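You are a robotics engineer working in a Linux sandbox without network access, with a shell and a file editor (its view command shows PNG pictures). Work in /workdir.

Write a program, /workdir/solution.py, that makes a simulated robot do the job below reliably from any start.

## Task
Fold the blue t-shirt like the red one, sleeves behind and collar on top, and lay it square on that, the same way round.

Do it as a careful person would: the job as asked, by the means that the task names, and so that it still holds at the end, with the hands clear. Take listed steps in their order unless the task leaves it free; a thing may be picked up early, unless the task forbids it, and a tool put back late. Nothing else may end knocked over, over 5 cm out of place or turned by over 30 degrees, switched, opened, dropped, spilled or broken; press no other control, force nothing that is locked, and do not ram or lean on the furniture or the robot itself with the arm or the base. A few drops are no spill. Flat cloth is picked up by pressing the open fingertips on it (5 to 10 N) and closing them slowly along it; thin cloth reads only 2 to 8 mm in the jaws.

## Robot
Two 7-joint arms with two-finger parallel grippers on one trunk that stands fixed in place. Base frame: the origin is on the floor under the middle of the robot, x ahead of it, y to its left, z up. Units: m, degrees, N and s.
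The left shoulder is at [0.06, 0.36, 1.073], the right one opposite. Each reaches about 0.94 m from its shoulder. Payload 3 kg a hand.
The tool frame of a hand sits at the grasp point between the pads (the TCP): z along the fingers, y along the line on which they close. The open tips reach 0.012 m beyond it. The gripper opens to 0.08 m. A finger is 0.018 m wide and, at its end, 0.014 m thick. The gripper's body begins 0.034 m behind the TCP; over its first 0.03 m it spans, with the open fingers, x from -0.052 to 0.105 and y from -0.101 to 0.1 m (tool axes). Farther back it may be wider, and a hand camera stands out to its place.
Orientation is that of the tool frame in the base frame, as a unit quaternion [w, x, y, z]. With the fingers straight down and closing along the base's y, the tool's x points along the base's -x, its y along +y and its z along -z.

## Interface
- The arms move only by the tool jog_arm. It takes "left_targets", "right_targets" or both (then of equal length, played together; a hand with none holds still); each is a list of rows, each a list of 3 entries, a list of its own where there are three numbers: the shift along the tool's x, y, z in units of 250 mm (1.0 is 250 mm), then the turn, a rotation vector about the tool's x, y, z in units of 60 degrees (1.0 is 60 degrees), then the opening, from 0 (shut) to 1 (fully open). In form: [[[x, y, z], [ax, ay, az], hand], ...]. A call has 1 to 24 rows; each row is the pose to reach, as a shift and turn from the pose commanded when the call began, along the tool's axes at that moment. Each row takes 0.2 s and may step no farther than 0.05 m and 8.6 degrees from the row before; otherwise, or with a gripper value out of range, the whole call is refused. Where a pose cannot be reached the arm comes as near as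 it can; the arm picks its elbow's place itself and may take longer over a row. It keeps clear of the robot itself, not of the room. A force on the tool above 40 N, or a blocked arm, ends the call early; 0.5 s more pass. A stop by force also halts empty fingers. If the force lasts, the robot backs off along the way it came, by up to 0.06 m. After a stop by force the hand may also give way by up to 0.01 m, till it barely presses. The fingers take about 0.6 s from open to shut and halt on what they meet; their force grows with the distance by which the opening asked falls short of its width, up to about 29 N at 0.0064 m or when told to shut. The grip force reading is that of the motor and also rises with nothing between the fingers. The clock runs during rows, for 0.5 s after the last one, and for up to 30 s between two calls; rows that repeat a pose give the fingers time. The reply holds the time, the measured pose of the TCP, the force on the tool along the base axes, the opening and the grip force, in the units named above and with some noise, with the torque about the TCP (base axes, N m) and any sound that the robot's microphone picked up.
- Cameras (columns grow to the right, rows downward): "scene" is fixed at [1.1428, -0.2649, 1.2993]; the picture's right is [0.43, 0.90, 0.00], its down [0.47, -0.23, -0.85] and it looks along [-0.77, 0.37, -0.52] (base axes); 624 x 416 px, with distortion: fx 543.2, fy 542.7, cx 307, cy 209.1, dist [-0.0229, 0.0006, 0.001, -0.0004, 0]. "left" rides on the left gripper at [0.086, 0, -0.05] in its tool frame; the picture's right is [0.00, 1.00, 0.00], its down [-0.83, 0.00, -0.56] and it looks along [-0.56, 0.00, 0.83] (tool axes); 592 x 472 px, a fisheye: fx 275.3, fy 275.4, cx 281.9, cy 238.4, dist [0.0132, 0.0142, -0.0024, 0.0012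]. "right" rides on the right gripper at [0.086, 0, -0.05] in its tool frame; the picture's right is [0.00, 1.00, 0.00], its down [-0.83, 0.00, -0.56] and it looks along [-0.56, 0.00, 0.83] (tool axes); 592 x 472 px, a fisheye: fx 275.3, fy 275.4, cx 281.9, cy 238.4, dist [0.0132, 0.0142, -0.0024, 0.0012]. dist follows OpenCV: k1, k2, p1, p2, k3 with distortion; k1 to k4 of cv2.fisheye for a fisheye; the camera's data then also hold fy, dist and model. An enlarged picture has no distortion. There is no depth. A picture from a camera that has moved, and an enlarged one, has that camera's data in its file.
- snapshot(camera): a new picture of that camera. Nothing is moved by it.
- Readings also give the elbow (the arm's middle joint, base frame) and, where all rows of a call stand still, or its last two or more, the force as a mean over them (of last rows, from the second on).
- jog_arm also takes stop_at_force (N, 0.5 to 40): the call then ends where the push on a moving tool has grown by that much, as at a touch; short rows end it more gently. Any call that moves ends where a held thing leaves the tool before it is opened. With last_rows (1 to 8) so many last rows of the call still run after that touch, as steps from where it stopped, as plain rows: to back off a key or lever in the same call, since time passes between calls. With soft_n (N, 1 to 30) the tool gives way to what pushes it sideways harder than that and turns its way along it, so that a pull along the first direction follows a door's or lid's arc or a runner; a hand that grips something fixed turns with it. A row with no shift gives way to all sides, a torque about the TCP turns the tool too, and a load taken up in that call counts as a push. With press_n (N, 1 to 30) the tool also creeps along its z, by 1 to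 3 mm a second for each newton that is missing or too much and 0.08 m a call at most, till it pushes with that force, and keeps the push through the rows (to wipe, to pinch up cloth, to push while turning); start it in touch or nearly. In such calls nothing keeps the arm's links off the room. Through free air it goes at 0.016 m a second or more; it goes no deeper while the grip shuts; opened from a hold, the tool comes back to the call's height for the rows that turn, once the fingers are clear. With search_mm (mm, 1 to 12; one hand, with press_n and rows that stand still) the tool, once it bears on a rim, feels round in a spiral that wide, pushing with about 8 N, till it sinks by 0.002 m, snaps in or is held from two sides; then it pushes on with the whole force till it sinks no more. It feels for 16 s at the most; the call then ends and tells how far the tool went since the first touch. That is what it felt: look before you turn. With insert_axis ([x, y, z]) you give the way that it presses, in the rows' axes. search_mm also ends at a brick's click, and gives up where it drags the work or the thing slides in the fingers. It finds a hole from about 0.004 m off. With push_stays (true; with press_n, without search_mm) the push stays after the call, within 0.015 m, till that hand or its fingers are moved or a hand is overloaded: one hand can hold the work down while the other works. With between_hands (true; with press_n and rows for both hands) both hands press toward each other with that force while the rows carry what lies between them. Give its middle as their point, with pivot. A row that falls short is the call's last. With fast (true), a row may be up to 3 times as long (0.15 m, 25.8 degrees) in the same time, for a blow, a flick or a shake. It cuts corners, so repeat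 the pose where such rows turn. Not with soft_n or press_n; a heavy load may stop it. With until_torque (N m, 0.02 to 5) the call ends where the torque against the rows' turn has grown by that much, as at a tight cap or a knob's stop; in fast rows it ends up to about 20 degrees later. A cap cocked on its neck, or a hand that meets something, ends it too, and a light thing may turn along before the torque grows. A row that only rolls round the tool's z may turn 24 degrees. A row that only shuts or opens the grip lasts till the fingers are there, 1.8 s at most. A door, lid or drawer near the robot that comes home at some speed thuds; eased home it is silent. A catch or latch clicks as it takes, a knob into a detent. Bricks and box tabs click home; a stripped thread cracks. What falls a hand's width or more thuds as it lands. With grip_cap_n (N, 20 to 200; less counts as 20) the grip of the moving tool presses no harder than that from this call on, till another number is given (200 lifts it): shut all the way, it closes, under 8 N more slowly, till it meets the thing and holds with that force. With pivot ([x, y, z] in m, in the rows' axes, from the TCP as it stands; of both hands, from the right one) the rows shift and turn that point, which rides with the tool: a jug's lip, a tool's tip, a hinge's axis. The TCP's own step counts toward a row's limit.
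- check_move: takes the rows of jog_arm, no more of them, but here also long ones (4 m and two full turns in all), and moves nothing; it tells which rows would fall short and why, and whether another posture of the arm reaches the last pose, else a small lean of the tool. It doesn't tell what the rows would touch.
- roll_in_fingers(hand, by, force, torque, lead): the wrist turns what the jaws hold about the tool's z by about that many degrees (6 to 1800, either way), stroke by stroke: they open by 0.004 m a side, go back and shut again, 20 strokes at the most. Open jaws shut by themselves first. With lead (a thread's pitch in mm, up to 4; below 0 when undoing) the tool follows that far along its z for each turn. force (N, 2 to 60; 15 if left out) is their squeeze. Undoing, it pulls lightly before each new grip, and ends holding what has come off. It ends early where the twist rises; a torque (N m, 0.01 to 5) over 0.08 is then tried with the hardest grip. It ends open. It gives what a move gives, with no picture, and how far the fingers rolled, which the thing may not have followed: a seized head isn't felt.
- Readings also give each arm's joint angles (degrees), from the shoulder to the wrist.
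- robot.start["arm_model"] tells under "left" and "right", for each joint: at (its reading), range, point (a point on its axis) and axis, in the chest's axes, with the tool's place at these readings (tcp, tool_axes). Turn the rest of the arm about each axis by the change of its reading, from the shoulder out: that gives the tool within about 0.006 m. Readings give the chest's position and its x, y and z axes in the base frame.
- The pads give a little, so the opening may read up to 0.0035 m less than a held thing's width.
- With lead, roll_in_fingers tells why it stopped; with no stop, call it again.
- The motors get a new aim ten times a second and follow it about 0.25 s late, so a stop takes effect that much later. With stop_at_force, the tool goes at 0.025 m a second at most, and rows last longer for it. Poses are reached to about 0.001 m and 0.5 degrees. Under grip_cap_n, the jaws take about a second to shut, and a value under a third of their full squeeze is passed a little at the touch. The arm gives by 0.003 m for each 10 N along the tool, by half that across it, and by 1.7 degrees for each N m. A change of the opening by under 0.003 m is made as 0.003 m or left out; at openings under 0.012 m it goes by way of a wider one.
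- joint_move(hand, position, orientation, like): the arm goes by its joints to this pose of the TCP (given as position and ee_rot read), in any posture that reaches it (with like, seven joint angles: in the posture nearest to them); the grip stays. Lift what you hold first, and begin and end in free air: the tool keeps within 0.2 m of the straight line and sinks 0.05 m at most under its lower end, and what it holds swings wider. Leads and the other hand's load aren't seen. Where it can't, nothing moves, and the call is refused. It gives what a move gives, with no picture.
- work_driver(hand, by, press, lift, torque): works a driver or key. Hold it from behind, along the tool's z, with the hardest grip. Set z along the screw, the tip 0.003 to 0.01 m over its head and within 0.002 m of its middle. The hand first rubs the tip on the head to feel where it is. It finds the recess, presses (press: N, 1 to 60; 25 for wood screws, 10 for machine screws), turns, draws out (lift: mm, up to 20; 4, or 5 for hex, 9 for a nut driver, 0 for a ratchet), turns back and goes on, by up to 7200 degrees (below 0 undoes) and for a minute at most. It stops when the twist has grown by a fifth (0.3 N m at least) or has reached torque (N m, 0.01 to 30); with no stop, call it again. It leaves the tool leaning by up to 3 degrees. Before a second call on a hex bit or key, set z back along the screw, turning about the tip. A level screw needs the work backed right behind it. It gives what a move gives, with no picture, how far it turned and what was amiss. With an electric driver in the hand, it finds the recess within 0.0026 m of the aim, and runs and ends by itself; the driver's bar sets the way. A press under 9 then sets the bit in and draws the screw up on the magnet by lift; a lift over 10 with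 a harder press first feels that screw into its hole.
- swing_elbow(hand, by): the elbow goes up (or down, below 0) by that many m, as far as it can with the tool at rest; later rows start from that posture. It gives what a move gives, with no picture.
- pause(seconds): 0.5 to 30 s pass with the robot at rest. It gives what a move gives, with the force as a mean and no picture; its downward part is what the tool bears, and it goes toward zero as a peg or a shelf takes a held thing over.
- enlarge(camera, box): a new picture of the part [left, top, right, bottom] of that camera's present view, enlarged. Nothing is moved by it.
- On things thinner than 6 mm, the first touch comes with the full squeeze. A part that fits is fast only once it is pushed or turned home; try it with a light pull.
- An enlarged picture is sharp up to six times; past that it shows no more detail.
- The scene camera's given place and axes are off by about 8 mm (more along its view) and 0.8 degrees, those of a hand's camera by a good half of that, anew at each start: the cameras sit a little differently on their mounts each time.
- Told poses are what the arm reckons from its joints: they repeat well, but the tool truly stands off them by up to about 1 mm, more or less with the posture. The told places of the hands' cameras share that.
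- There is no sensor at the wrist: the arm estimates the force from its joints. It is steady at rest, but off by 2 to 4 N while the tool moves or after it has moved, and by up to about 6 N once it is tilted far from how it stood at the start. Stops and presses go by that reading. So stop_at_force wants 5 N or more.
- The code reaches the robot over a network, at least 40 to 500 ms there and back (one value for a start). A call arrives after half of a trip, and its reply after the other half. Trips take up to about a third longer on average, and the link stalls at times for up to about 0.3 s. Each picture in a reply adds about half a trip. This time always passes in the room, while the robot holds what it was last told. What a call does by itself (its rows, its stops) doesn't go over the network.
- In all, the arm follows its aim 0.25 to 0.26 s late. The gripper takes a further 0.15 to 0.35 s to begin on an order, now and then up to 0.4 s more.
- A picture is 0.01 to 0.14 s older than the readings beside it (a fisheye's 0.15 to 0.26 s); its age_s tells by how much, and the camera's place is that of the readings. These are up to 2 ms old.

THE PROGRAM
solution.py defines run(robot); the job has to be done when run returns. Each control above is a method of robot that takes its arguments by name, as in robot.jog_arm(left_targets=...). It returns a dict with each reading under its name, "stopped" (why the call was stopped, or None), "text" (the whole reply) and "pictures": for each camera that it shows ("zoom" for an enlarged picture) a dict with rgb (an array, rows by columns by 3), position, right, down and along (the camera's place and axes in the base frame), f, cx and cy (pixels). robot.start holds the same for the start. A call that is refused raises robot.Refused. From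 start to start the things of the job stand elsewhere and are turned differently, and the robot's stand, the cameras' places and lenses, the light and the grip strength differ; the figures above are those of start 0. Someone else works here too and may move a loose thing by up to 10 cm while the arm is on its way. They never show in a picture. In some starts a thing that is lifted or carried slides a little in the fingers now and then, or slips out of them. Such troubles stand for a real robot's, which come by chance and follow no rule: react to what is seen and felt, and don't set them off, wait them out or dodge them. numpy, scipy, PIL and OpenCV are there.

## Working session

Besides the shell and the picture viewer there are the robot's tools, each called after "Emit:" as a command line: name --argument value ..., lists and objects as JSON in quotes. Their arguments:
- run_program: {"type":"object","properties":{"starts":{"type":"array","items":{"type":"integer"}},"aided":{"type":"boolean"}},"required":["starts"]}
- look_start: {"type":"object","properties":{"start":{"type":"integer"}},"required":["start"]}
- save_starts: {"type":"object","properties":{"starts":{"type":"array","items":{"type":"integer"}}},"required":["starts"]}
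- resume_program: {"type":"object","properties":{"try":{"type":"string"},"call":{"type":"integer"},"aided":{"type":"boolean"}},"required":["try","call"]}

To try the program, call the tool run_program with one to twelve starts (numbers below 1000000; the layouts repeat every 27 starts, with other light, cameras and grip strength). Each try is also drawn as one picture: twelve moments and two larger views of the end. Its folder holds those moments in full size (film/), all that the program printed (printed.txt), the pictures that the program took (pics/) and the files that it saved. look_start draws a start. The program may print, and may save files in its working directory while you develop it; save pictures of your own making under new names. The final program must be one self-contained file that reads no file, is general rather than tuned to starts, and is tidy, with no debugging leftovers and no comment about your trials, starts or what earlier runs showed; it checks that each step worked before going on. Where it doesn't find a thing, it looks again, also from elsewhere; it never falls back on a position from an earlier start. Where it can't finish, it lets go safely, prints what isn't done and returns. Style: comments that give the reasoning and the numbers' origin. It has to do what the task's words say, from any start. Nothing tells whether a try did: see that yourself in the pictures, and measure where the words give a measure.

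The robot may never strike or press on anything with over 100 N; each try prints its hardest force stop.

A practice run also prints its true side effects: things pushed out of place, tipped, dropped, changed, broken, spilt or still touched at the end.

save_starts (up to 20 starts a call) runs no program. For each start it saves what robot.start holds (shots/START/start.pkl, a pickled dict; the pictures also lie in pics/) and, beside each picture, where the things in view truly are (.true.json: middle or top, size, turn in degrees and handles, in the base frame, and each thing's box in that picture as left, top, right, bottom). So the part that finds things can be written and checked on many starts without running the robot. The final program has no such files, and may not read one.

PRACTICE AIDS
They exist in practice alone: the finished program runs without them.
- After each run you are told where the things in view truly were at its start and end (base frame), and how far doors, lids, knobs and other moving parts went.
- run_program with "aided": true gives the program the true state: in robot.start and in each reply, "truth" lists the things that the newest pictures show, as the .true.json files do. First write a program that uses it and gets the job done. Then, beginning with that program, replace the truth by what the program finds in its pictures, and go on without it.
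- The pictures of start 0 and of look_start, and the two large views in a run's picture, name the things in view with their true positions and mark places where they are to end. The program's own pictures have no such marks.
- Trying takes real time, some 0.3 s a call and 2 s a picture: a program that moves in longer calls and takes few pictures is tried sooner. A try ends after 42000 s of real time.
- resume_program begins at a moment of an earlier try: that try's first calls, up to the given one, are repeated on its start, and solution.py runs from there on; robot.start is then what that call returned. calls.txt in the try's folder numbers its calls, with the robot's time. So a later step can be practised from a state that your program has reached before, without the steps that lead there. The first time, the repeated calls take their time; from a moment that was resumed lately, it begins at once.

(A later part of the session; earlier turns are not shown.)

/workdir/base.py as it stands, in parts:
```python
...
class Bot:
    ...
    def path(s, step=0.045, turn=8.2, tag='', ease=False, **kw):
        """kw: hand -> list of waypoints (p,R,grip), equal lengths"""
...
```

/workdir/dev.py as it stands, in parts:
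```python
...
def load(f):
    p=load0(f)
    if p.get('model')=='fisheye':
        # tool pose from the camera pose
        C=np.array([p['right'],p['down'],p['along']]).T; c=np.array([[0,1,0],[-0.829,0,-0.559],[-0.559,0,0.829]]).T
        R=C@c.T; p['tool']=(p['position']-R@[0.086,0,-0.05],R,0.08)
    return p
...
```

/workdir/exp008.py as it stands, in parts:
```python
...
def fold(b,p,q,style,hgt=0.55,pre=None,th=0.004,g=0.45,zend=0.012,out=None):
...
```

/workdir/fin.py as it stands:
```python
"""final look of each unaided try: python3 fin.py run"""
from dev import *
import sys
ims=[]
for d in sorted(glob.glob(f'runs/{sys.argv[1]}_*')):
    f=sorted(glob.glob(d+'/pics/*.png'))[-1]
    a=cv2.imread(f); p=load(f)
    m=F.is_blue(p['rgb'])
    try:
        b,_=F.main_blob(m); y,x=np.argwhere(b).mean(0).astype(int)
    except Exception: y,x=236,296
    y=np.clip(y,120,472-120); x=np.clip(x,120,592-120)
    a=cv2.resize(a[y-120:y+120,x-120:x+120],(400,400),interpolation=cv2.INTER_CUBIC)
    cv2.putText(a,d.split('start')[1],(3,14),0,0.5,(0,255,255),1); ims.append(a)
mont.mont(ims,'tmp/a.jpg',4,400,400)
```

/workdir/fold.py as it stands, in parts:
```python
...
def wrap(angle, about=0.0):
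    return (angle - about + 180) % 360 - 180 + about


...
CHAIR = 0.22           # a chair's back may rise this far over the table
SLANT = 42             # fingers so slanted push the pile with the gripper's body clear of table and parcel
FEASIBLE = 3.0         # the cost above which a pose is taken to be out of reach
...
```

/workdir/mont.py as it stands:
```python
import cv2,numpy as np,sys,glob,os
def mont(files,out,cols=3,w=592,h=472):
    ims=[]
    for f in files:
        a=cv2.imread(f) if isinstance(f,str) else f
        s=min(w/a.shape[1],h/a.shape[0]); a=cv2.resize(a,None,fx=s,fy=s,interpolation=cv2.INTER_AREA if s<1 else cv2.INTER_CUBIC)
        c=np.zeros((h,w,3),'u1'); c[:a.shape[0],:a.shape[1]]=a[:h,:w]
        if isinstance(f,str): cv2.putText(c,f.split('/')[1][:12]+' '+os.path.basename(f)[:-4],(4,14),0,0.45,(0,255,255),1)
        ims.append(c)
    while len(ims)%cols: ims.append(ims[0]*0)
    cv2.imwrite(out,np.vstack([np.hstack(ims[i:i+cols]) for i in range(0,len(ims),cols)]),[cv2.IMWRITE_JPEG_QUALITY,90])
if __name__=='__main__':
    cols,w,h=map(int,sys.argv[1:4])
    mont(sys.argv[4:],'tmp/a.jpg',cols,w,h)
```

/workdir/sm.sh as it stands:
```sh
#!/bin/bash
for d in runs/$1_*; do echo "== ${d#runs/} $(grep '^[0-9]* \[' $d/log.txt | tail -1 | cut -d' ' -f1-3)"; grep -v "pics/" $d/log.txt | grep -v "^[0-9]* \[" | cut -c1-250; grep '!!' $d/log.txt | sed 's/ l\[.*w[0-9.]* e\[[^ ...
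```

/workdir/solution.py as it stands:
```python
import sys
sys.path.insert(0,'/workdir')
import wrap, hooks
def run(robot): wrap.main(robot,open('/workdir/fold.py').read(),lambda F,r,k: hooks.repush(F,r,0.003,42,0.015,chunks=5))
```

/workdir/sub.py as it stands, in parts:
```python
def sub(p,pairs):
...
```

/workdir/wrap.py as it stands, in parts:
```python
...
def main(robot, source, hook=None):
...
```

```bash
cd /workdir; grep -v "pics/" runs/033_start655/log.txt | sed 's/ e\[.*\]//' | cut -c1-300; ls runs/033_start655/pics
```

```text
[('blue t-shirt', [0.735, 0.196, 0.784], None, None), ('folded red t', [0.742, 0.188, 0.761], -95.0, [0.189, 0.229, 0.021]), ('folded white', [0.749, 0.184, 0.74], -96.0, [0.189, 0.229, 0.021])]
Pose(p=array([0.7181, 0.0692, 0.7457]), yaw=np.float64(-100.38271317053298), lean=np.float64(-42.38475887822499), roll=np.float64(0.06533615028442881), grip=0.9987499999999999)
2 [2] t=287.7  n1 l[0.718, 0.069, 0.748] F1.1 w0.0799 
3 [13] t=289.2  n4 l[0.727, 0.115, 0.75] F3.8 w0.0799 
[-1.2, -1.1, 3.8] [-0.08, -0.11, -0.12] None
4 [34] t=290.7  n4 l[0.735, 0.16, 0.752] F8.3 w0.0799 
[-1.3, -4.6, 8.3] [0.06, -0.16, -0.07] None
5 [50] t=291.8  n4 l[0.736, 0.165, 0.751] F-0.1 w0.0799 !! stopped in row 2 (left hand): the force on the tool passed its limit at 40 N (the readings are from after the stop); the commanded pose is now the measured one
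[-1.6, -0.1, -0.1] [0.01, -0.12, -0.18] stopped in row 2 (left hand): the force on the tool passed its limit at 40 N (the readings are from after the stop); the commanded pose is now the measured one
t: 291.8
left_position: [0.7358, 0.1652, 0.7512]
left_ee_rot: [-0.229, 0.716, 0.598, 0.278]
left_force: [-1.6, -0.1, -0.1]
left_ft_torque: [0.01, -0.12, -0.18]
left_width: 0.0799
left_gripper_force: 0.1
left_joint angles: [43.3, 65.8, -26.6, 73.1, -18.3, 59.4, -60.1]
left_elbow: [0.3171, 0.168, 1.1352]
right_position: [0.3628, -0.5717, 1.0896]
right_ee_rot: [-0.002, -0.001, 1.0, 0.002]
right_force: [-1.3, 0.6, -0.1]
right_ft_torque: [-0.21, -0.07, -0.1]
right_width: 0.0799
right_gripper_force: 0.0
right_joint angles: [-43.8, -32.9, 8.0, 147.4, 4.8, 65.6, -39.2]
right_elbow: [-0.007, -0.2799, 1.383]
left joints allow a turn about the tool's z of: [160.0, -200.0]
chest position: [-0.0001, -0.0, 1.0731]
chest axes: [[1.0, 0.0, 0.0], [0.0, 1.0, 0.0], [0.0, 0.0, 1.0]]
stops so far: 2, the hardest at 40 N
stopped in row 2 (left hand): the force on the tool passed its limit at 40 N (the readings are from after the stop); the commanded pose is now the measured one
[('blue t-shirt', [0.755, 0.275, 0.784], None, None), ('folded red t', [0.761, 0.266, 0.761], -99.0, [0.189, 0.229, 0.021]), ('folded white', [0.768, 0.259, 0.74], -99.0, [0.189, 0.229, 0.021])]
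185_scene.json
185_scene.png
190_scene.json
190_scene.png
191_zoom.json
191_zoom.png
192_left.json
192_left.png
193_scene.json
193_scene.png
```

View /workdir/runs/033_start655/pics/191_zoom.png

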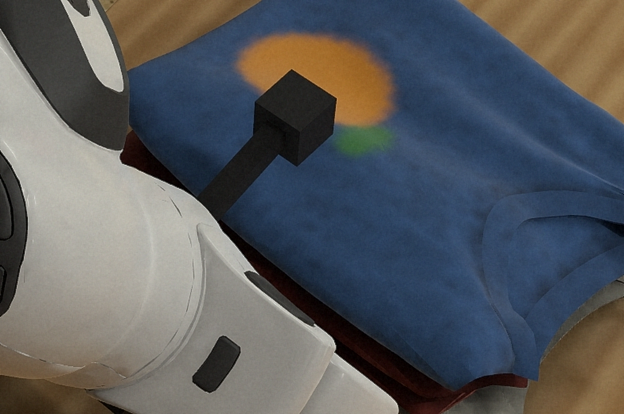

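```bash
cd /workdir && sed -i 's/hooks.repush(F,r,.*)$/hooks.repush(F,r,0.003,33,0.015,chunks=5))/' solution.py
```

```text
(no output)
```

Emit:
resume_program --try "030_start655" --call 152 --aided true

```text
start 655: the program ran to its end; ended at 297 s after 11 calls; force stops 0; side effects: shirt pile is still touched; picture: runs/034_start655/film.png
truly, at the start (base frame, m): blue t-shirt middle [0.717, 0.09, 0.752], its own corners (two of the hem, then the upper outer ends) [[0.67, 0.06, 0.733], [0.72, 0.097, 0.732], [0.758, 0.034, 0.731], [0.658, 0.198, 0.732]], the middle of its top edge [0.758, 0.131, 0.732], 22% lying open; folded red t-shirt middle [0.781, 0.405, 0.761], turned -97.0 degrees; folded white t-shirt middle [0.787, 0.399, 0.74], turned -98.0 degrees
truly, at the end (base frame, m): blue t-shirt middle [0.78, 0.405, 0.784], its own corners (two of the hem, then the upper outer ends) [[0.86, 0.409, 0.773], [0.851, 0.352, 0.779], [0.811, 0.405, 0.773], [0.788, 0.366, 0.794]], the middle of its top edge [0.892, 0.379, 0.773], 29% lying open; folded red t-shirt middle [0.786, 0.396, 0.761], turned -99.0 degrees; folded white t-shirt middle [0.794, 0.391, 0.74], turned -100.0 degrees
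```

```bash
cd /workdir && grep -v "pics/" runs/034_start655/log.txt | grep "^[0-9[]" | sed 's/ e\[.*\]//' | cut -c1-250;  sed -i 's/hooks.repush(F,r,.*)$/hooks.repush(F,r,-0.002,40,0.015,chunks=5))/' solution.py
```

```text
[('blue t-shirt', [0.735, 0.196, 0.784], None, None), ('folded red t', [0.742, 0.188, 0.761], -95.0, [0.189, 0.229, 0.021]), ('folded white', [0.749, 0.184, 0.74], -96.0, [0.189, 0.229, 0.021])]
2 [2] t=288.1  n2 l[0.718, 0.069, 0.749] F0.7 w0.0799 
3 [18] t=289.6  n4 l[0.726, 0.116, 0.748] F0.7 w0.0799 
[-1.5, 1.7, 0.7] [-0.11, -0.2, -0.11] None
4 [49] t=291.2  n4 l[0.736, 0.162, 0.75] F2.5 w0.0799 
[0.3, 0.2, 2.5] [-0.17, -0.05, -0.17] None
5 [76] t=292.7  n4 l[0.743, 0.206, 0.751] F5.8 w0.0799 
[1.2, -2.9, 5.8] [-0.04, 0.25, -0.07] None
6 [106] t=294.2  n4 l[0.752, 0.251, 0.751] F13.6 w0.0799 
[-2.0, -4.9, 13.6] [-0.08, -0.17, -0.2] None
7 [132] t=295.7  n4 l[0.761, 0.298, 0.751] F15.4 w0.0799 
[-2.2, -5.5, 15.4] [-0.26, -0.56, -0.45] None
[('blue t-shirt', [0.78, 0.405, 0.784], None, None), ('folded red t', [0.786, 0.396, 0.761], -99.0, [0.189, 0.229, 0.021]), ('folded white', [0.794, 0.391, 0.74], -100.0, [0.189, 0.229, 0.021])]
```

Emit:
resume_program --try "030_start655" --call 152 --aided true

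```text
start 655: the program ran to its end; ended at 295 s after 10 calls; force stops 1, the hardest at 40 N; side effects: shirt pile was pushed out of place; picture: runs/035_start655/film.png
truly, at the start (base frame, m): blue t-shirt middle [0.717, 0.09, 0.752], its own corners (two of the hem, then the upper outer ends) [[0.67, 0.06, 0.733], [0.72, 0.097, 0.732], [0.758, 0.034, 0.731], [0.658, 0.198, 0.732]], the middle of its top edge [0.758, 0.131, 0.732], 22% lying open; folded red t-shirt middle [0.781, 0.405, 0.761], turned -97.0 degrees; folded white t-shirt middle [0.787, 0.399, 0.74], turned -98.0 degrees
truly, at the end (base frame, m): blue t-shirt middle [0.765, 0.342, 0.784], its own corners (two of the hem, then the upper outer ends) [[0.845, 0.347, 0.773], [0.836, 0.289, 0.778], [0.796, 0.343, 0.773], [0.773, 0.304, 0.794]], the middle of its top edge [0.877, 0.317, 0.773], 29% lying open; folded red t-shirt middle [0.771, 0.334, 0.761], turned -98.0 degrees; folded white t-shirt middle [0.778, 0.328, 0.74], turned -99.0 degrees
```

```bash
cd /workdir && grep -v "pics/" runs/035_start655/log.txt | grep "^[0-9[]" | sed 's/ e\[.*\]//' | cut -c1-250
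```

```text
[('blue t-shirt', [0.735, 0.196, 0.784], None, None), ('folded red t', [0.742, 0.188, 0.761], -95.0, [0.189, 0.229, 0.021]), ('folded white', [0.749, 0.184, 0.74], -96.0, [0.189, 0.229, 0.021])]
2 [2] t=287.7  n1 l[0.719, 0.07, 0.745] F4.8 w0.0799 
3 [17] t=289.2  n4 l[0.727, 0.115, 0.745] F7.9 w0.0799 
[-1.8, -0.3, 7.9] [-0.07, -0.12, -0.15] None
4 [47] t=290.7  n4 l[0.735, 0.161, 0.745] F10.5 w0.0799 
[-0.4, -0.7, 10.5] [0.03, 0.22, -0.06] None
5 [75] t=292.2  n4 l[0.744, 0.208, 0.745] F14.1 w0.0799 
[1.6, -0.2, 14.1] [0.01, 0.55, -0.05] None
6 [103] t=293.6  n4 l[0.749, 0.233, 0.745] F3.6 w0.0799 !! stopped in row 4 (left hand): the force on the tool passed its limit at 40 N (the readings are from after the stop); the commanded pose is now the measured one
[0.0, 2.4, 3.6] [-0.15, -0.07, -0.06] stopped in row 4 (left hand): the force on the tool passed its limit at 40 N (the readings are from after the stop); the commanded pose is now the measured one
[('blue t-shirt', [0.765, 0.342, 0.784], None, None), ('folded red t', [0.771, 0.334, 0.761], -98.0, [0.189, 0.229, 0.021]), ('folded white', [0.778, 0.328, 0.74], -99.0, [0.189, 0.229, 0.021])]
```

```bash
cd /workdir && sed -i 's/hooks.repush(F,r,.*)$/hooks.repush(F,r,0.002,27,0.015,chunks=2))/' solution.py
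```

```text
(no output)
```

Emit:
resume_program --try "030_start655" --call 152 --aided true

```text
start 655: the program ran to its end; ended at 294 s after 8 calls; force stops 0; side effects: shirt pile is still touched; picture: runs/036_start655/film.png
truly, at the start (base frame, m): blue t-shirt middle [0.717, 0.09, 0.752], its own corners (two of the hem, then the upper outer ends) [[0.67, 0.06, 0.733], [0.72, 0.097, 0.732], [0.758, 0.034, 0.731], [0.658, 0.198, 0.732]], the middle of its top edge [0.758, 0.131, 0.732], 22% lying open; folded red t-shirt middle [0.781, 0.405, 0.761], turned -97.0 degrees; folded white t-shirt middle [0.787, 0.399, 0.74], turned -98.0 degrees
truly, at the end (base frame, m): blue t-shirt middle [0.777, 0.409, 0.784], its own corners (two of the hem, then the upper outer ends) [[0.857, 0.412, 0.773], [0.847, 0.356, 0.779], [0.808, 0.409, 0.773], [0.785, 0.37, 0.794]], the middle of its top edge [0.889, 0.383, 0.773], 29% lying open; folded red t-shirt middle [0.783, 0.401, 0.761], turned -99.0 degrees; folded white t-shirt middle [0.79, 0.395, 0.74], turned -99.0 degrees
```

```bash
cd /workdir && grep -v "pics/" runs/036_start655/log.txt | grep "^[0-9[]" | sed 's/ e\[.*\]//' | cut -c1-250
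```

```text
[('blue t-shirt', [0.735, 0.196, 0.784], None, None), ('folded red t', [0.742, 0.188, 0.761], -95.0, [0.189, 0.229, 0.021]), ('folded white', [0.749, 0.184, 0.74], -96.0, [0.189, 0.229, 0.021])]
2 [3] t=288.1  n3 l[0.718, 0.069, 0.748] F0.7 w0.0799 
3 [35] t=290.4  n8 l[0.74, 0.185, 0.747] F-0.9 w0.0799 
[-0.8, 0.8, -0.9] [0.01, 0.04, -0.09] None
4 [71] t=292.7  n8 l[0.761, 0.3, 0.748] F0.3 w0.0799 
[-0.1, -0.6, 0.3] [-0.16, 0.04, -0.18] None
[('blue t-shirt', [0.777, 0.409, 0.784], None, None), ('folded red t', [0.783, 0.401, 0.761], -99.0, [0.189, 0.229, 0.021]), ('folded white', [0.79, 0.395, 0.74], -99.0, [0.189, 0.229, 0.021])]
```

```bash
cd /workdir && sed -i 's/hooks.repush(F,r,.*)$/hooks.repush(F,r,0.0035,28,0.015,chunks=1))/' solution.py; python3 - <<'EOF'
from dev import *
for s in (520,601,628,655):
    st=pickle.load(open(f'runs/030_start{s}/state.pkl','rb')); sn=pickle.load(open(f'runs/030_start{s}/snaps.pkl','rb'))
    w=[t for t in sn[-1][2]['truth'] if 'white' in t['name']]
    print(s,st['level'],st['planner'].pile.top,w and w[0]['centre'])
EOF
```

```text
520 0.7303999999999999 0.7682 [0.805, 0.395, 0.74]
601 0.7305 0.7663 [0.78, 0.392, 0.74]
628 0.7303 0.7666999999999999 [0.784, 0.381, 0.74]
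655 0.7295 0.7674 [0.789, 0.4, 0.74]
```

Emit:
resume_program --try "030_start655" --call 152 --aided true

```text
start 655: the program ran to its end; ended at 293 s after 7 calls; force stops 0; side effects: none; picture: runs/037_start655/film.png
truly, at the start (base frame, m): blue t-shirt middle [0.717, 0.09, 0.752], its own corners (two of the hem, then the upper outer ends) [[0.67, 0.06, 0.733], [0.72, 0.097, 0.732], [0.758, 0.034, 0.731], [0.658, 0.198, 0.732]], the middle of its top edge [0.758, 0.131, 0.732], 22% lying open; folded red t-shirt middle [0.781, 0.405, 0.761], turned -97.0 degrees; folded white t-shirt middle [0.787, 0.399, 0.74], turned -98.0 degrees
truly, at the end (base frame, m): blue t-shirt middle [0.778, 0.409, 0.784], its own corners (two of the hem, then the upper outer ends) [[0.859, 0.413, 0.773], [0.85, 0.356, 0.779], [0.81, 0.409, 0.773], [0.787, 0.371, 0.794]], the middle of its top edge [0.891, 0.384, 0.773], 29% lying open; folded red t-shirt middle [0.785, 0.401, 0.761], turned -98.0 degrees; folded white t-shirt middle [0.792, 0.396, 0.74], turned -99.0 degrees
```

```bash
cd /workdir && grep -v "pics/" runs/037_start655/log.txt | grep "^[0-9[]" | sed 's/ e\[.*\]//' | cut -c1-250
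```

```text
[('blue t-shirt', [0.735, 0.196, 0.784], None, None), ('folded red t', [0.742, 0.188, 0.761], -95.0, [0.189, 0.229, 0.021]), ('folded white', [0.749, 0.184, 0.74], -96.0, [0.189, 0.229, 0.021])]
2 [2] t=288.0  n3 l[0.718, 0.069, 0.748] F0.8 w0.0799 
3 [69] t=291.9  n16 l[0.76, 0.301, 0.749] F-0.8 w0.0799 
[-0.4, 0.3, -0.8] [0.0, 0.05, -0.16] None
[('blue t-shirt', [0.778, 0.409, 0.784], None, None), ('folded red t', [0.785, 0.401, 0.761], -98.0, [0.189, 0.229, 0.021]), ('folded white', [0.792, 0.396, 0.74], -99.0, [0.189, 0.229, 0.021])]
```

```bash
cd /workdir && cat > tmp/e1.py <<'EOF'
import sys; sys.path.insert(0,'/workdir')
from sub import sub
sub('src/d_plan.py',[
("SLANT = 42             # fingers so slanted push the pile with the gripper's body clear of table and parcel",
 "SLANT = 28             # pushing the pile: keeps the gripper's body off the parcel; flatter tips ride up and jam"),
])
EOF
python3 tmp/e1.py; python3 -c "import dev"; cat > solution.py <<'EOF'
import sys
sys.path.insert(0,'/workdir')
import wrap
def run(robot): wrap.main(robot,open('/workdir/fold.py').read())
EOF
cp -r src src_038; for s in 682 709 736 680 707 690 717 694 721 695; do echo -n "$((s%27)) "; done
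```

```text
7 7 7 5 5 15 15 19 19 20 
```

Emit:
run_program --starts '[682,709,736,680,707,690,717,694,721,695]' --aided true

```text
start 682: the program ran to its end; ended at 314 s after 146 calls; force stops 0; side effects: none; picture: runs/038_start682/film.png
truly, at the start (base frame, m): blue t-shirt middle [0.717, 0.09, 0.752], its own corners (two of the hem, then the upper outer ends) [[0.67, 0.06, 0.733], [0.72, 0.097, 0.732], [0.758, 0.034, 0.731], [0.658, 0.198, 0.732]], the middle of its top edge [0.758, 0.131, 0.732], 22% lying open; folded red t-shirt middle [0.781, 0.405, 0.761], turned -97.0 degrees; folded white t-shirt middle [0.787, 0.399, 0.74], turned -98.0 degrees
truly, at the end (base frame, m): blue t-shirt middle [0.772, 0.407, 0.784], its own corners (two of the hem, then the upper outer ends) [[0.864, 0.412, 0.773], [0.859, 0.366, 0.773], [0.808, 0.415, 0.777], [0.781, 0.359, 0.782]], the middle of its top edge [0.879, 0.386, 0.773], 28% lying open; folded red t-shirt middle [0.774, 0.406, 0.761], turned -101.0 degrees; folded white t-shirt middle [0.782, 0.4, 0.74], turned -102.0 degrees

start 709: the program ran to its end; ended at 312 s after 143 calls; force stops 0; side effects: none; picture: runs/038_start709/film.png
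truly, at the start (base frame, m): blue t-shirt middle [0.717, 0.09, 0.752], its own corners (two of the hem, then the upper outer ends) [[0.67, 0.06, 0.733], [0.72, 0.097, 0.732], [0.758, 0.034, 0.731], [0.658, 0.198, 0.732]], the middle of its top edge [0.758, 0.131, 0.732], 22% lying open; folded red t-shirt middle [0.781, 0.405, 0.761], turned -97.0 degrees; folded white t-shirt middle [0.787, 0.399, 0.74], turned -98.0 degrees
truly, at the end (base frame, m): blue t-shirt middle [0.781, 0.401, 0.784], its own corners (two of the hem, then the upper outer ends) [[0.882, 0.407, 0.773], [0.871, 0.348, 0.773], [0.817, 0.409, 0.773], [0.786, 0.357, 0.787]], the middle of its top edge [0.888, 0.378, 0.776], 28% lying open; folded red t-shirt middle [0.784, 0.401, 0.761], turned -103.0 degrees; folded white t-shirt middle [0.791, 0.396, 0.74], turned -103.0 degrees

start 736: the program ran to its end; ended at 291 s after 142 calls; force stops 1, the hardest at 40 N; side effects: none; picture: runs/038_start736/film.png
truly, at the start (base frame, m): blue t-shirt middle [0.717, 0.09, 0.752], its own corners (two of the hem, then the upper outer ends) [[0.67, 0.06, 0.733], [0.72, 0.097, 0.732], [0.758, 0.034, 0.731], [0.658, 0.198, 0.732]], the middle of its top edge [0.758, 0.131, 0.732], 22% lying open; folded red t-shirt middle [0.781, 0.405, 0.761], turned -97.0 degrees; folded white t-shirt middle [0.787, 0.399, 0.74], turned -98.0 degrees
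truly, at the end (base frame, m): blue t-shirt middle [0.782, 0.4, 0.786], its own corners (two of the hem, then the upper outer ends) [[0.863, 0.403, 0.773], [0.859, 0.373, 0.775], [0.824, 0.394, 0.773], [0.796, 0.352, 0.793]], the middle of its top edge [0.895, 0.375, 0.773], 28% lying open; folded red t-shirt middle [0.787, 0.401, 0.761], turned -102.0 degrees; folded white t-shirt middle [0.794, 0.396, 0.74], turned -103.0 degrees

start 680: the program ran to its end; ended at 262 s after 132 calls; force stops 0; side effects: none; picture: runs/038_start680/film.png
truly, at the start (base frame, m): blue t-shirt middle [0.446, -0.419, 0.752], its own corners (two of the hem, then the upper outer ends) [[0.39, -0.421, 0.733], [0.452, -0.415, 0.732], [0.452, -0.489, 0.731], [0.45, -0.296, 0.732]], the middle of its top edge [0.502, -0.404, 0.732], 22% lying open; folded red t-shirt middle [0.445, -0.12, 0.761], turned -99.0 degrees; folded white t-shirt middle [0.451, -0.127, 0.74], turned -100.0 degrees
truly, at the end (base frame, m): blue t-shirt middle [0.43, -0.117, 0.786], its own corners (two of the hem, then the upper outer ends) [[0.537, -0.091, 0.773], [0.489, -0.106, 0.773], [0.451, -0.108, 0.772], [0.457, -0.166, 0.791]], the middle of its top edge [0.548, -0.142, 0.773], 27% lying open; folded red t-shirt middle [0.445, -0.12, 0.761], turned -99.0 degrees; folded white t-shirt middle [0.451, -0.127, 0.74], turned -100.0 degrees

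start 707: the program ran to its end; ended at 280 s after 133 calls; force stops 0; side effects: none; picture: runs/038_start707/film.png
truly, at the start (base frame, m): blue t-shirt middle [0.446, -0.419, 0.752], its own corners (two of the hem, then the upper outer ends) [[0.39, -0.421, 0.733], [0.452, -0.415, 0.732], [0.452, -0.489, 0.731], [0.45, -0.296, 0.732]], the middle of its top edge [0.502, -0.404, 0.732], 22% lying open; folded red t-shirt middle [0.445, -0.12, 0.761], turned -99.0 degrees; folded white t-shirt middle [0.451, -0.127, 0.74], turned -100.0 degrees
truly, at the end (base frame, m): blue t-shirt middle [0.436, -0.116, 0.787], its own corners (two of the hem, then the upper outer ends) [[0.535, -0.103, 0.773], [0.51, -0.129, 0.773], [0.452, -0.11, 0.773], [0.469, -0.161, 0.79]], the middle of its top edge [0.55, -0.139, 0.773], 27% lying open; folded red t-shirt middle [0.445, -0.12, 0.761], turned -99.0 degrees; folded white t-shirt middle [0.451, -0.127, 0.74], turned -100.0 degrees

start 690: the program ran to its end; ended at 236 s after 133 calls; force stops 0; side effects: none; picture: runs/038_start690/film.png
truly, at the start (base frame, m): blue t-shirt middle [0.479, -0.429, 0.752], its own corners (two of the hem, then the upper outer ends) [[0.428, -0.45, 0.733], [0.484, -0.424, 0.732], [0.509, -0.493, 0.731], [0.44, -0.313, 0.732]], the middle of its top edge [0.527, -0.396, 0.732], 22% lying open; folded red t-shirt middle [0.494, -0.092, 0.761], turned -93.0 degrees; folded white t-shirt middle [0.501, -0.094, 0.74], turned -94.0 degrees
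truly, at the end (base frame, m): blue t-shirt middle [0.485, -0.094, 0.785], its own corners (two of the hem, then the upper outer ends) [[0.582, -0.077, 0.773], [0.571, -0.108, 0.773], [0.495, -0.085, 0.773], [0.516, -0.14, 0.79]], the middle of its top edge [0.599, -0.1, 0.773], 29% lying open; folded red t-shirt middle [0.494, -0.092, 0.761], turned -93.0 degrees; folded white t-shirt middle [0.501, -0.094, 0.74], turned -94.0 degrees

start 717: the program ran to its end; ended at 392 s after 228 calls; force stops 0; side effects: none; picture: runs/038_start717/film.png
truly, at the start (base frame, m): blue t-shirt middle [0.479, -0.429, 0.752], its own corners (two of the hem, then the upper outer ends) [[0.428, -0.45, 0.733], [0.484, -0.423, 0.732], [0.51, -0.492, 0.731], [0.44, -0.312, 0.732]], the middle of its top edge [0.527, -0.396, 0.732], 22% lying open; folded red t-shirt middle [0.494, -0.092, 0.761], turned -93.0 degrees; folded white t-shirt middle [0.501, -0.094, 0.74], turned -94.0 degrees
truly, at the end (base frame, m): blue t-shirt middle [0.498, -0.093, 0.798], its own corners (two of the hem, then the upper outer ends) [[0.446, -0.093, 0.817], [0.465, -0.145, 0.802], [0.502, -0.154, 0.772], [0.518, -0.011, 0.773]], the middle of its top edge [0.488, -0.08, 0.773], 20% lying open

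start 694: the program ran to its end; ended at 284 s after 124 calls; force stops 0; side effects: none; picture: runs/038_start694/film.png
truly, at the start (base frame, m): blue t-shirt middle [0.421, -0.431, 0.752], its own corners (two of the hem, then the upper outer ends) [[0.367, -0.444, 0.733], [0.426, -0.426, 0.732], [0.44, -0.499, 0.731], [0.401, -0.31, 0.732]], the middle of its top edge [0.473, -0.406, 0.732], 22% lying open; folded red t-shirt middle [0.542, -0.147, 0.761], turned -82.0 degrees; folded white t-shirt middle [0.55, -0.139, 0.74], turned -83.0 degrees
truly, at the end (base frame, m): blue t-shirt middle [0.541, -0.149, 0.786], its own corners (two of the hem, then the upper outer ends) [[0.637, -0.106, 0.773], [0.633, -0.138, 0.773], [0.547, -0.129, 0.773], [0.574, -0.179, 0.788]], the middle of its top edge [0.651, -0.135, 0.78], 27% lying open; folded red t-shirt middle [0.542, -0.147, 0.761], turned -82.0 degrees; folded white t-shirt middle [0.55, -0.139, 0.74], turned -83.0 degrees

start 721: the program ran to its end; ended at 250 s after 129 calls; force stops 0; side effects: none; picture: runs/038_start721/film.png
truly, at the start (base frame, m): blue t-shirt middle [0.421, -0.431, 0.752], its own corners (two of the hem, then the upper outer ends) [[0.367, -0.444, 0.733], [0.426, -0.426, 0.732], [0.44, -0.499, 0.731], [0.401, -0.31, 0.732]], the middle of its top edge [0.473, -0.406, 0.732], 22% lying open; folded red t-shirt middle [0.542, -0.147, 0.761], turned -82.0 degrees; folded white t-shirt middle [0.55, -0.139, 0.74], turned -83.0 degrees
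truly, at the end (base frame, m): blue t-shirt middle [0.439, -0.444, 0.736], its own corners (two of the hem, then the upper outer ends) [[0.568, -0.304, 0.732], [0.495, -0.619, 0.732], [0.404, -0.617, 0.731], [0.552, -0.25, 0.735]], the middle of its top edge [0.55, -0.48, 0.732], 54% lying open; folded red t-shirt middle [0.541, -0.147, 0.761], turned -82.0 degrees; folded white t-shirt middle [0.55, -0.14, 0.74], turned -83.0 degrees

start 695: the program ran to its end; ended at 238 s after 124 calls; force stops 0; side effects: none; picture: runs/038_start695/film.png
truly, at the start (base frame, m): blue t-shirt middle [0.658, 0.077, 0.752], its own corners (two of the hem, then the upper outer ends) [[0.619, 0.037, 0.733], [0.66, 0.083, 0.732], [0.71, 0.03, 0.731], [0.577, 0.169, 0.732]], the middle of its top edge [0.689, 0.125, 0.732], 22% lying open; folded red t-shirt middle [0.516, 0.403, 0.761], turned -54.0 degrees; folded white t-shirt middle [0.525, 0.403, 0.74], turned -55.0 degrees
truly, at the end (base frame, m): blue t-shirt middle [0.502, 0.396, 0.784], its own corners (two of the hem, then the upper outer ends) [[0.546, 0.433, 0.774], [0.594, 0.426, 0.777], [0.51, 0.453, 0.781], [0.516, 0.386, 0.772]], the middle of its top edge [0.594, 0.477, 0.773], 30% lying open; folded red t-shirt middle [0.516, 0.403, 0.761], turned -54.0 degrees; folded white t-shirt middle [0.525, 0.403, 0.74], turned -55.0 degrees
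```

```bash
cd /workdir; ./sm.sh 038 | grep -v "^mounts\|^tips"; python3 fin.py 038
```

```text
== 038_start680 131 [2482] t=261.1
doubled: 0.232 long, fold 0.056 below the print, collar at [0.16  0.006]
parcel: edges off by [-0.014  0.007  0.002 -0.   ], size by [ 0.016 -0.007], collar by -0.010, sticks out by 0.006, fills 0.91 of its rectangle
The blue shirt lies folded on the red one.
104 [1670] t=203.8 stack>look_at_pile>look>travel>move n12F  !! left hand out of reach, approached as far as the arm can: row 1 (row 1: the arm would meet the other arm; short by 0.06 m and 0.0 degrees)
== 038_start682 145 [3007] t=313.1
doubled: 0.226 long, fold 0.051 below the print, collar at [ 0.155 -0.001]
parcel: edges off by [-0.    -0.01   0.003  0.003], size by [0.003 0.013], collar by 0.002, sticks out by 0.008, fills 0.87 of its rectangle
The blue shirt lies folded on the red one.
== 038_start690 132 [2416] t=236.3
doubled: 0.224 long, fold 0.051 below the print, collar at [ 0.154 -0.002]
parcel: edges off by [-0.007 -0.003 -0.     0.   ], size by [0.007 0.004], collar by -0.003, sticks out by 0.007, fills 0.91 of its rectangle
The blue shirt lies folded on the red one.
104 [1549] t=182.0 stack>look_at_pile>look>travel>move n12F  !! left hand out of reach, approached as far as the arm can: row 1 (row 1: the arm would meet the other arm; short by 0.066 m and 0.0 degrees)
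== 038_start694 123 [3003] t=283.0
doubled: 0.222 long, fold 0.050 below the print, collar at [0.153 0.   ]
parcel: edges off by [0.005 0.002 0.008 0.001], size by [ 0.003 -0.001], collar by -0.006, sticks out by 0.003, fills 0.92 of its rectangle
The blue shirt lies folded on the red one.
96 [1885] t=212.9 stack>look_at_pile>look>travel>move n12F !! stopped in row 1 (left hand): the arm was blocked (arm near the other arm); the commanded pose is now the measured one !! left hand out of reach, approached as far as the arm can: row 1 (row 1: the arm would meet the other arm; short by 0
== 038_start695 123 [2594] t=237.5
doubled: 0.240 long, fold 0.063 below the print, collar at [ 0.167 -0.003]
parcel: edges off by [-0.019 -0.001  0.005  0.004], size by [0.024 0.005], collar by 0.009, sticks out by 0.004, fills 0.90 of its rectangle
The blue shirt lies folded on the red one.
== 038_start707 132 [3189] t=279.5
doubled: 0.231 long, fold 0.057 below the print, collar at [ 0.161 -0.001]
parcel: edges off by [-0.008  0.004  0.005  0.004], size by [ 0.012 -0.001], collar by -0.010, sticks out by 0.007, fills 0.87 of its rectangle
The blue shirt lies folded on the red one.
104 [1941] t=213.7 stack>look_at_pile>look>travel>move n12F  !! left hand out of reach, approached as far as the arm can: row 1 (row 1: the arm would meet the other arm; short by 0.062 m and 0.0 degrees)
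== 038_start709 142 [3001] t=311.1
doubled: 0.223 long, fold 0.050 below the print, collar at [ 0.152 -0.001]
parcel: edges off by [ 0.    -0.009  0.003  0.003], size by [0.002 0.013], collar by 0.001, sticks out by 0.005, fills 0.88 of its rectangle
The blue shirt lies folded on the red one.
== 038_start717 228 [3946] t=392.1
doubled: 0.233 long, fold 0.061 below the print, collar at [0.165 0.002]
parcel: edges off by [-0.007 -0.02   0.006  0.011], size by [0.014 0.031], collar by 0.002, sticks out by 0.005, fills 0.89 of its rectangle
Mishap in the step "check": the parcel is not neat.
Mishap in the step "spread": no tip of the hanging shirt was caught.
Not done: the blue shirt does not lie neatly folded on the red one.
105 [1572] t=196.1 stack>look_at_pile>look>travel>move n12F  !! left hand out of reach, approached as far as the arm can: row 1 (row 1: the arm would meet the other arm; short by 0.061 m and 0.0 degrees) !! right hand out of reach, approached as far as the arm can: row 1 (row 1: the arm would meet t
108 [1577] t=200.1 stack>look_at_pile>look>travel>move>move n11F  !! right hand out of reach, approached as far as the arm can: row 1 (row 1: the arm would meet the other arm; short by 0.03 m and 4.0 degrees)
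109 [1577] t=200.9 stack>look_at_pile>look>travel>part_arms>move n11F  !! left hand out of reach, approached as far as the arm can: row 1 (row 1: the arm would meet the other arm; short by 0.02 m and 1.0 degrees)
119 [1597] t=221.4 stack>take>travel>move n12F  !! left hand out of reach, approached as far as the arm can: row 12 (row 12: the arm would meet the other arm; short by 0.068 m and 1.0 degrees)
197 [3879] t=359.3 spread>take_hanging_tip>turn_holder>move n11 !! stopped in row 8 (right hand): the held thing left the tool; the commanded pose is now the measured one
== 038_start721 129 [1800] t=249.7
Mishap in the step "stack": a move fell short by 0.586 (out of reach).
Mishap in the step "spread": a move fell short by 0.457 (out of reach).
Not done: the blue shirt does not lie neatly folded on the red one.
96 [1770] t=208.7 stack>look_at_pile>look>travel>move n12F  !! right hand out of reach, approached as far as the arm can: row 1 (row 1: joint 4 at its end (1 is at the shoulder); short by 0.074 m and 0.0 degrees)
99 [1774] t=213.4 stack>look_at_pile>look>travel>move>move n11F  !! right hand out of reach, approached as far as the arm can: row 2 (row 2: joint 3, 4 at its end (1 is at the shoulder); short by 0.041 m and 5.0 degrees)
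102 [1778] t=219.3 stack>look_at_pile>look>travel>part_arms>move n5F  !! right hand out of reach, approached as far as the arm can: row 1 (row 1: joint 3, 4 at its end (1 is at the shoulder); short by 0.068 m and 3.0 degrees)
104 [1780] t=221.6 stack>look_at_pile>look>travel>move n7F  !! right hand out of reach, approached as far as the arm can: row 1 (row 1: joint 3, 4 at its end (1 is at the shoulder); short by 0.065 m and 2.0 degrees)
107 [1782] t=225.0 stack>look_at_pile>look>travel>move>move n7F  !! right hand out of reach, approached as far as the arm can: row 1 (row 1: joint 3, 4 at its end (1 is at the shoulder); short by 0.06 m and 7.0 degrees)
111 [1785] t=229.6 put_down>part_arms>move n5F  !! right hand out of reach, approached as far as the arm can: row 1 (row 1: joint 3, 4 at its end (1 is at the shoulder); short by 0.066 m and 4.0 degrees)
113 [1787] t=231.8 spread>take_cuff>find_shirt>look>travel>move n6F  !! right hand out of reach, approached as far as the arm can: row 1 (row 1: joint 3, 4 at its end (1 is at the shoulder); short by 0.065 m and 3.0 degrees)
116 [1790] t=235.2 spread>take_cuff>find_shirt>look>travel>move>move n5F  !! right hand out of reach, approached as far as the arm can: row 1 (row 1: joint 3, 4 at its end (1 is at the shoulder); short by 0.061 m and 18.0 degrees)
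119 [1792] t=238.5 spread>take_cuff>find_shirt>look>travel>part_arms>move n5F  !! right hand out of reach, approached as far as the arm can: row 1 (row 1: joint 3, 4 at its end (1 is at the shoulder); short by 0.065 m and 4.0 degrees)
121 [1794] t=240.8 spread>take_cuff>find_shirt>look>travel>move n6F  !! right hand out of reach, approached as far as the arm can: row 1 (row 1: joint 3, 4 at its end (1 is at the shoulder); short by 0.065 m and 4.0 degrees)
124 [1796] t=244.1 spread>take_cuff>find_shirt>look>travel>move>move n5F  !! right hand out of reach, approached as far as the arm can: row 1 (row 1: joint 3, 4 at its end (1 is at the shoulder); short by 0.061 m and 18.0 degrees)
128 [1799] t=248.5 put_down>part_arms>move n5F  !! right hand out of reach, approached as far as the arm can: row 1 (row 1: joint 3, 4 at its end (1 is at the shoulder); short by 0.064 m and 4.0 degrees)
== 038_start736 141 [3051] t=290.9
doubled: 0.232 long, fold 0.058 below the print, collar at [ 0.161 -0.001]
parcel: edges off by [-0.006 -0.001  0.005 -0.001], size by [ 0.011 -0.   ], collar by 0.001, sticks out by 0.006, fills 0.89 of its rectangle
The blue shirt lies folded on the red one.
53 [366] t=108.0 spread>take_cuff>take>stay n2 !! stopped in row 2 (left hand): the force on the tool passed its limit at 40 N (the readings are from after the stop); the commanded pose is now the measured one
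```

```bash
cd /workdir && sed -n 88,110p runs/038_start721/log.txt | sed 's/, /,/g; s/>move//' | cut -c1-250; echo; sed -n 100,126p runs/038_start717/log.txt | sed 's/, /,/g; s/>move//' | cut -c1-220
```

```text
   86 pics/108_right.png halve>take>picture [[0.246,-0.295,0.688],[0.251,-0.594,0.693],[0.534,-0.673,0.731],[0.541,-0.211,0.78]] [0.446,-0.429,0.732] 0.69 0.797
87 [1281] t=185.1 halve>take n10 l[0.426,-0.305,0.754] F-1.7 w0.0338 e[0.2,0.07,1.14,65,64] r[0.432,-0.579,0.754] F0.9 w0.0332 e[0.24,-0.45,1.33,-24,24] 
88 [1309] t=186.8 halve>take>press>stay n4 l[0.427,-0.306,0.745] F6.3 w0.0338 e[0.2,0.07,1.13,65,66] r[0.432,-0.578,0.748] F1.4 w0.0332 e[0.25,-0.45,1.32,-25,25] 
89 [1338] t=188.4 halve>take>press>stay n4 l[0.427,-0.306,0.745] F7.6 w0.0338 e[0.2,0.07,1.13,65,66] r[0.432,-0.579,0.745] F6.7 w0.0334 e[0.25,-0.45,1.32,-25,26] 
90 [1428] t=192.2 halve>take>stay n2 l[0.427,-0.307,0.745] F8.0 w0.0038 e[0.2,0.07,1.13,65,65] r[0.433,-0.578,0.745] F6.8 w0.0037 e[0.25,-0.45,1.32,-25,26] 
91 [1578] t=197.1 halve>carry_and_lay n20 l[0.612,-0.345,1.013] F-1.4 w0.0038 e[0.22,0.1,1.18,62,56] r[0.539,-0.615,1.017] F-0.6 w0.0035 e[0.11,-0.39,1.4,-14,-5] 
92 [1622] t=198.9 halve>pause n0 l[0.613,-0.345,1.013] F-2.0 w0.0038 e[0.22,0.1,1.18,62,56] r[0.539,-0.615,1.017] F-0.3 w0.0035 e[0.11,-0.39,1.4,-14,-5] 
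93 [1718] t=202.9 halve n13 l[0.38,-0.283,0.758] F-1.1 w0.0037 e[0.12,0.06,1.19,85,55] r[0.307,-0.552,0.758] F1.1 w0.0035 e[0.28,-0.21,1.26,50,46] 
94 [1756] t=204.4 halve>release>stay n1 l[0.38,-0.283,0.758] F0.0 w0.0238 e[0.12,0.06,1.19,85,54] r[0.307,-0.552,0.758] F1.1 w0.0235 e[0.28,-0.21,1.26,50,46] 
95 [1768] t=207.1 halve>release n3 l[0.364,-0.258,0.872] F-1.4 w0.0238 e[0.06,0.1,1.27,101,41] r[0.281,-0.565,0.873] F-0.9 w0.0235 e[0.1,-0.28,1.39,106,21] 
96 [1770] t=208.7 stack>look_at_pile>look>travel n12F l[0.364,-0.258,0.949] F-0.8 w0.0238 e[0.06,0.13,1.3,104,33] r[0.282,-0.565,0.876] F-0.5 w0.0235 e[0.08,-0.3,1.39,116,19]  !! right hand out of reach,approached as far as the arm can: row 1 (row 1:
97 [1771] t=209.9 stack>look_at_pile>look>travel>raise_elbows n0 l[0.364,-0.258,0.949] F-0.7 w0.0238 e[0.06,0.13,1.3,104,33] r[0.282,-0.565,0.876] F-0.4 w0.0235 e[0.08,-0.3,1.39,116,19] 
98 [1772] t=211.6 stack>look_at_pile>look>travel>raise_elbows n0 l[0.364,-0.258,0.949] F-1.4 w0.0238 e[0.12,0.15,1.32,81,27] r[0.282,-0.565,0.876] F-0.4 w0.0235 e[0.08,-0.3,1.39,116,19] 
99 [1774] t=213.4 stack>look_at_pile>look>travel>move n11F l[0.364,-0.107,0.975] F-1.3 w0.0799 e[0.11,0.26,1.38,82,6] r[0.317,-0.517,0.888] F1.1 w0.08 e[0.06,-0.33,1.4,154,16]  !! right hand out of reach,approached as far as the arm can: row 2 (row 2
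100 [1776] t=216.2 stack>look_at_pile>look>travel>part_arms n9F l[0.366,0.571,1.092] F0.2 w0.0799 e[-0.11,0.53,1.29,29,-56] r[0.318,-0.517,0.889] F-0.6 w0.08 e[0.06,-0.33,1.4,154,16] 
101 [1777] t=218.2 stack>look_at_pile>look>travel>part_arms>raise_elbows n0 l[0.366,0.571,1.092] F0.0 w0.0799 e[-0.05,0.35,1.38,-16,-34] r[0.317,-0.517,0.889] F-0.5 w0.08 e[0.06,-0.33,1.4,154,16] 
102 [1778] t=219.3 stack>look_at_pile>look>travel>part_arms n5F l[0.365,0.571,1.093] F0.2 w0.0799 e[-0.05,0.35,1.38,-16,-34] r[0.317,-0.517,0.89] F-1.0 w0.08 e[0.06,-0.33,1.4,154,17]  !! right hand out of reach,approached as far as the arm can: row 1
103 [1779] t=220.5 stack>look_at_pile>look>travel>part_arms>raise_elbows n0 l[0.365,0.571,1.093] F0.2 w0.0799 e[-0.05,0.35,1.38,-16,-34] r[0.317,-0.517,0.89] F-0.8 w0.08 e[0.06,-0.33,1.4,154,17] 
104 [1780] t=221.6 stack>look_at_pile>look>travel n7F l[0.365,0.571,1.093] F0.3 w0.0799 e[-0.05,0.35,1.38,-16,-34] r[0.317,-0.517,0.89] F-1.0 w0.08 e[0.06,-0.33,1.4,154,17]  !! right hand out of reach,approached as far as the arm can: row 1 (row 1: j
105 [1781] t=222.7 stack>look_at_pile>look>travel>raise_elbows n0 l[0.365,0.571,1.093] F-0.1 w0.0799 e[-0.05,0.35,1.38,-16,-34] r[0.317,-0.517,0.89] F-0.8 w0.08 e[0.06,-0.33,1.4,154,17] 
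106 [1781] t=223.8 stack>look_at_pile>look>travel>raise_elbows n0 l[0.365,0.571,1.093] F0.1 w0.0799 e[-0.05,0.35,1.38,-16,-34] r[0.317,-0.517,0.89] F-0.9 w0.08 e[0.06,-0.33,1.4,154,17] 
107 [1782] t=225.0 stack>look_at_pile>look>travel>move n7F l[0.365,0.571,1.093] F-0.8 w0.0799 e[-0.05,0.35,1.38,-16,-34] r[0.325,-0.507,0.891] F-0.3 w0.08 e[0.06,-0.33,1.4,156,16]  !! right hand out of reach,approached as far as the arm can: row 1 (r
Mishap in the step "stack": a move fell short by 0.586 (out of reach).

98 [1179] t=178.1 halve>take>press>stay n4 l[0.443,-0.337,0.746] F8.7 w0.0335 e[0.19,0.06,1.11,70,70] r[0.462,-0.608,0.746] F9.6 w0.0338 e[0.26,-0.46,1.31,-23,29] 
99 [1258] t=181.9 halve>take>stay n2 l[0.443,-0.339,0.746] F10.1 w0.0037 e[0.19,0.06,1.1,70,70] r[0.463,-0.608,0.746] F9.1 w0.0032 e[0.26,-0.46,1.31,-23,29] 
100 [1367] t=186.3 halve>carry_and_lay n18 l[0.613,-0.262,1.015] F-0.9 w0.0035 e[0.2,0.09,1.2,72,54] r[0.614,-0.541,1.015] F1.0 w0.0032 e[0.15,-0.39,1.39,-10,2] 
101 [1402] t=187.9 halve>pause n0 l[0.613,-0.262,1.015] F-1.0 w0.0035 e[0.2,0.09,1.2,72,54] r[0.614,-0.541,1.015] F1.1 w0.0032 e[0.15,-0.39,1.39,-10,2] 
102 [1498] t=191.7 halve n13 l[0.374,-0.263,0.758] F0.9 w0.0035 e[0.08,0.05,1.18,96,59] r[0.375,-0.541,0.758] F0.7 w0.0032 e[0.28,-0.19,1.24,54,52] 
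103 [1531] t=192.9 halve>release>stay n1 l[0.373,-0.264,0.758] F1.3 w0.0235 e[0.08,0.05,1.18,96,59] r[0.375,-0.54,0.758] F0.5 w0.0243 e[0.28,-0.19,1.24,53,52] 
104 [1571] t=194.9 halve>release n3 l[0.352,-0.25,0.873] F-0.9 w0.0235 e[-0.03,0.07,1.19,120,61] r[0.353,-0.56,0.872] F-0.7 w0.0243 e[0.21,-0.14,1.26,73,55] 
105 [1572] t=196.1 stack>look_at_pile>look>travel n12F l[0.353,-0.25,0.887] F1.0 w0.0235 e[-0.03,0.07,1.2,121,60] r[0.353,-0.559,0.896] F0.6 w0.0243 e[0.19,-0.15,1.29,78,51]  !! left hand out of reach,approached as far a
106 [1574] t=197.2 stack>look_at_pile>look>travel>raise_elbows n0 l[0.353,-0.25,0.887] F0.9 w0.0235 e[-0.03,0.07,1.2,121,60] r[0.353,-0.56,0.896] F0.9 w0.0243 e[0.17,-0.17,1.31,80,46] 
107 [1575] t=198.4 stack>look_at_pile>look>travel>raise_elbows n0 l[0.352,-0.25,0.887] F0.3 w0.0235 e[0.01,0.08,1.24,114,50] r[0.353,-0.56,0.896] F1.4 w0.0243 e[0.18,-0.17,1.31,80,46] 
108 [1577] t=200.1 stack>look_at_pile>look>travel>move n11F l[0.354,-0.175,0.905] F0.5 w0.0795 e[-0.03,0.1,1.25,126,49] r[0.36,-0.541,0.9] F0.0 w0.0798 e[0.15,-0.14,1.3,87,48]  !! right hand out of reach,approached as fa
109 [1577] t=200.9 stack>look_at_pile>look>travel>part_arms n11F l[0.354,-0.158,0.938] F0.6 w0.0795 e[-0.03,0.12,1.28,129,45] r[0.36,-0.541,0.9] F0.3 w0.0798 e[0.15,-0.14,1.3,86,48]  !! left hand out of reach,approached 
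110 [1579] t=201.8 stack>look_at_pile>look>travel>part_arms>raise_elbows n0 l[0.355,-0.158,0.938] F0.0 w0.0795 e[-0.03,0.12,1.28,128,43] r[0.36,-0.542,0.9] F0.4 w0.0798 e[0.15,-0.14,1.3,86,48] 
111 [1581] t=205.3 stack>look_at_pile>look>travel>part_arms n6F l[0.354,-0.158,0.938] F-0.4 w0.0795 e[-0.03,0.13,1.28,129,43] r[0.363,-0.572,1.09] F1.2 w0.0798 e[0.1,-0.17,1.33,94,47] 
112 [1582] t=206.7 stack>look_at_pile>look>travel>part_arms>raise_elbows n0 l[0.354,-0.158,0.938] F0.3 w0.0795 e[-0.03,0.13,1.28,129,43] r[0.362,-0.572,1.09] F0.9 w0.0798 e[0.04,-0.23,1.37,116,37] 
113 [1586] t=210.0 stack>look_at_pile>look>travel n10F l[0.365,0.571,1.094] F-1.1 w0.0795 e[0.05,0.21,1.36,109,39] r[0.55,-0.056,1.018] F1.8 w0.0798 e[0.15,-0.15,1.31,86,37] 
114 [1587] t=211.2 stack>look_at_pile>look>pause n0 l[0.365,0.571,1.094] F-1.1 w0.0795 e[0.05,0.21,1.36,109,39] r[0.55,-0.056,1.018] F1.9 w0.0798 e[0.15,-0.15,1.31,86,37] 
   115 pics/140_right.png stack>look_at_pile>look>picture [[0.56,-0.242,0.732],[0.516,-0.536,0.733],[0.496,-0.588,0.731],[0.477,-0.223,0.731]] [0.591,-0.396,0.732] 0.53 0.765
116 [1590] t=214.0 stack>look>travel n5F l[0.362,0.574,1.09] F1.4 w0.0795 e[0.06,0.2,1.36,106,40] r[0.544,-0.408,1.076] F1.3 w0.0798 e[0.17,-0.25,1.36,79,26] 
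117 [1591] t=215.1 stack>look>pause n0 l[0.362,0.574,1.09] F1.4 w0.0795 e[0.06,0.2,1.36,106,40] r[0.544,-0.408,1.076] F1.2 w0.0798 e[0.17,-0.25,1.36,79,26] 
   118 pics/143_right.png stack>look>picture [[0.56,-0.242,0.732],[0.516,-0.536,0.733],[0.496,-0.588,0.731],[0.477,-0.223,0.731]] [0.591,-0.396,0.732] 0.53 0.765
doubled: 0.233 long,fold 0.061 below the print,collar at [0.165 0.002]
119 [1597] t=221.4 stack>take>travel n12F l[0.336,-0.235,0.961] F0.4 w0.0515 e[-0.06,0.07,1.16,129,74] r[0.6,-0.304,0.951] F1.3 w0.0517 e[0.21,-0.32,1.36,24,13]  !! left hand out of reach,approached as far as the arm can
120 [1599] t=223.2 stack>take>travel>raise_elbows n0 l[0.336,-0.235,0.961] F0.1 w0.0515 e[0.04,0.13,1.3,112,34] r[0.6,-0.303,0.951] F1.3 w0.0517 e[0.21,-0.32,1.36,24,13] 
121 [1599] t=224.1 stack>take>travel>raise_elbows n0 l[0.336,-0.235,0.961] F-0.1 w0.0515 e[0.04,0.13,1.3,112,35] r[0.6,-0.304,0.951] F1.3 w0.0517 e[0.21,-0.32,1.36,24,13] 
122 [1600] t=225.2 stack>take>travel>move n1F l[0.335,-0.302,0.951] F-0.4 w0.0515 e[0.05,0.09,1.26,104,45] r[0.601,-0.304,0.95] F1.3 w0.0517 e[0.21,-0.32,1.36,24,14] 
123 [1603] t=229.2 stack>take>travel n17 l[0.386,-0.303,0.833] F0.9 w0.0515 e[0.09,0.06,1.19,95,57] r[0.55,-0.303,0.832] F2.4 w0.0517 e[0.24,-0.31,1.34,22,20] 
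```

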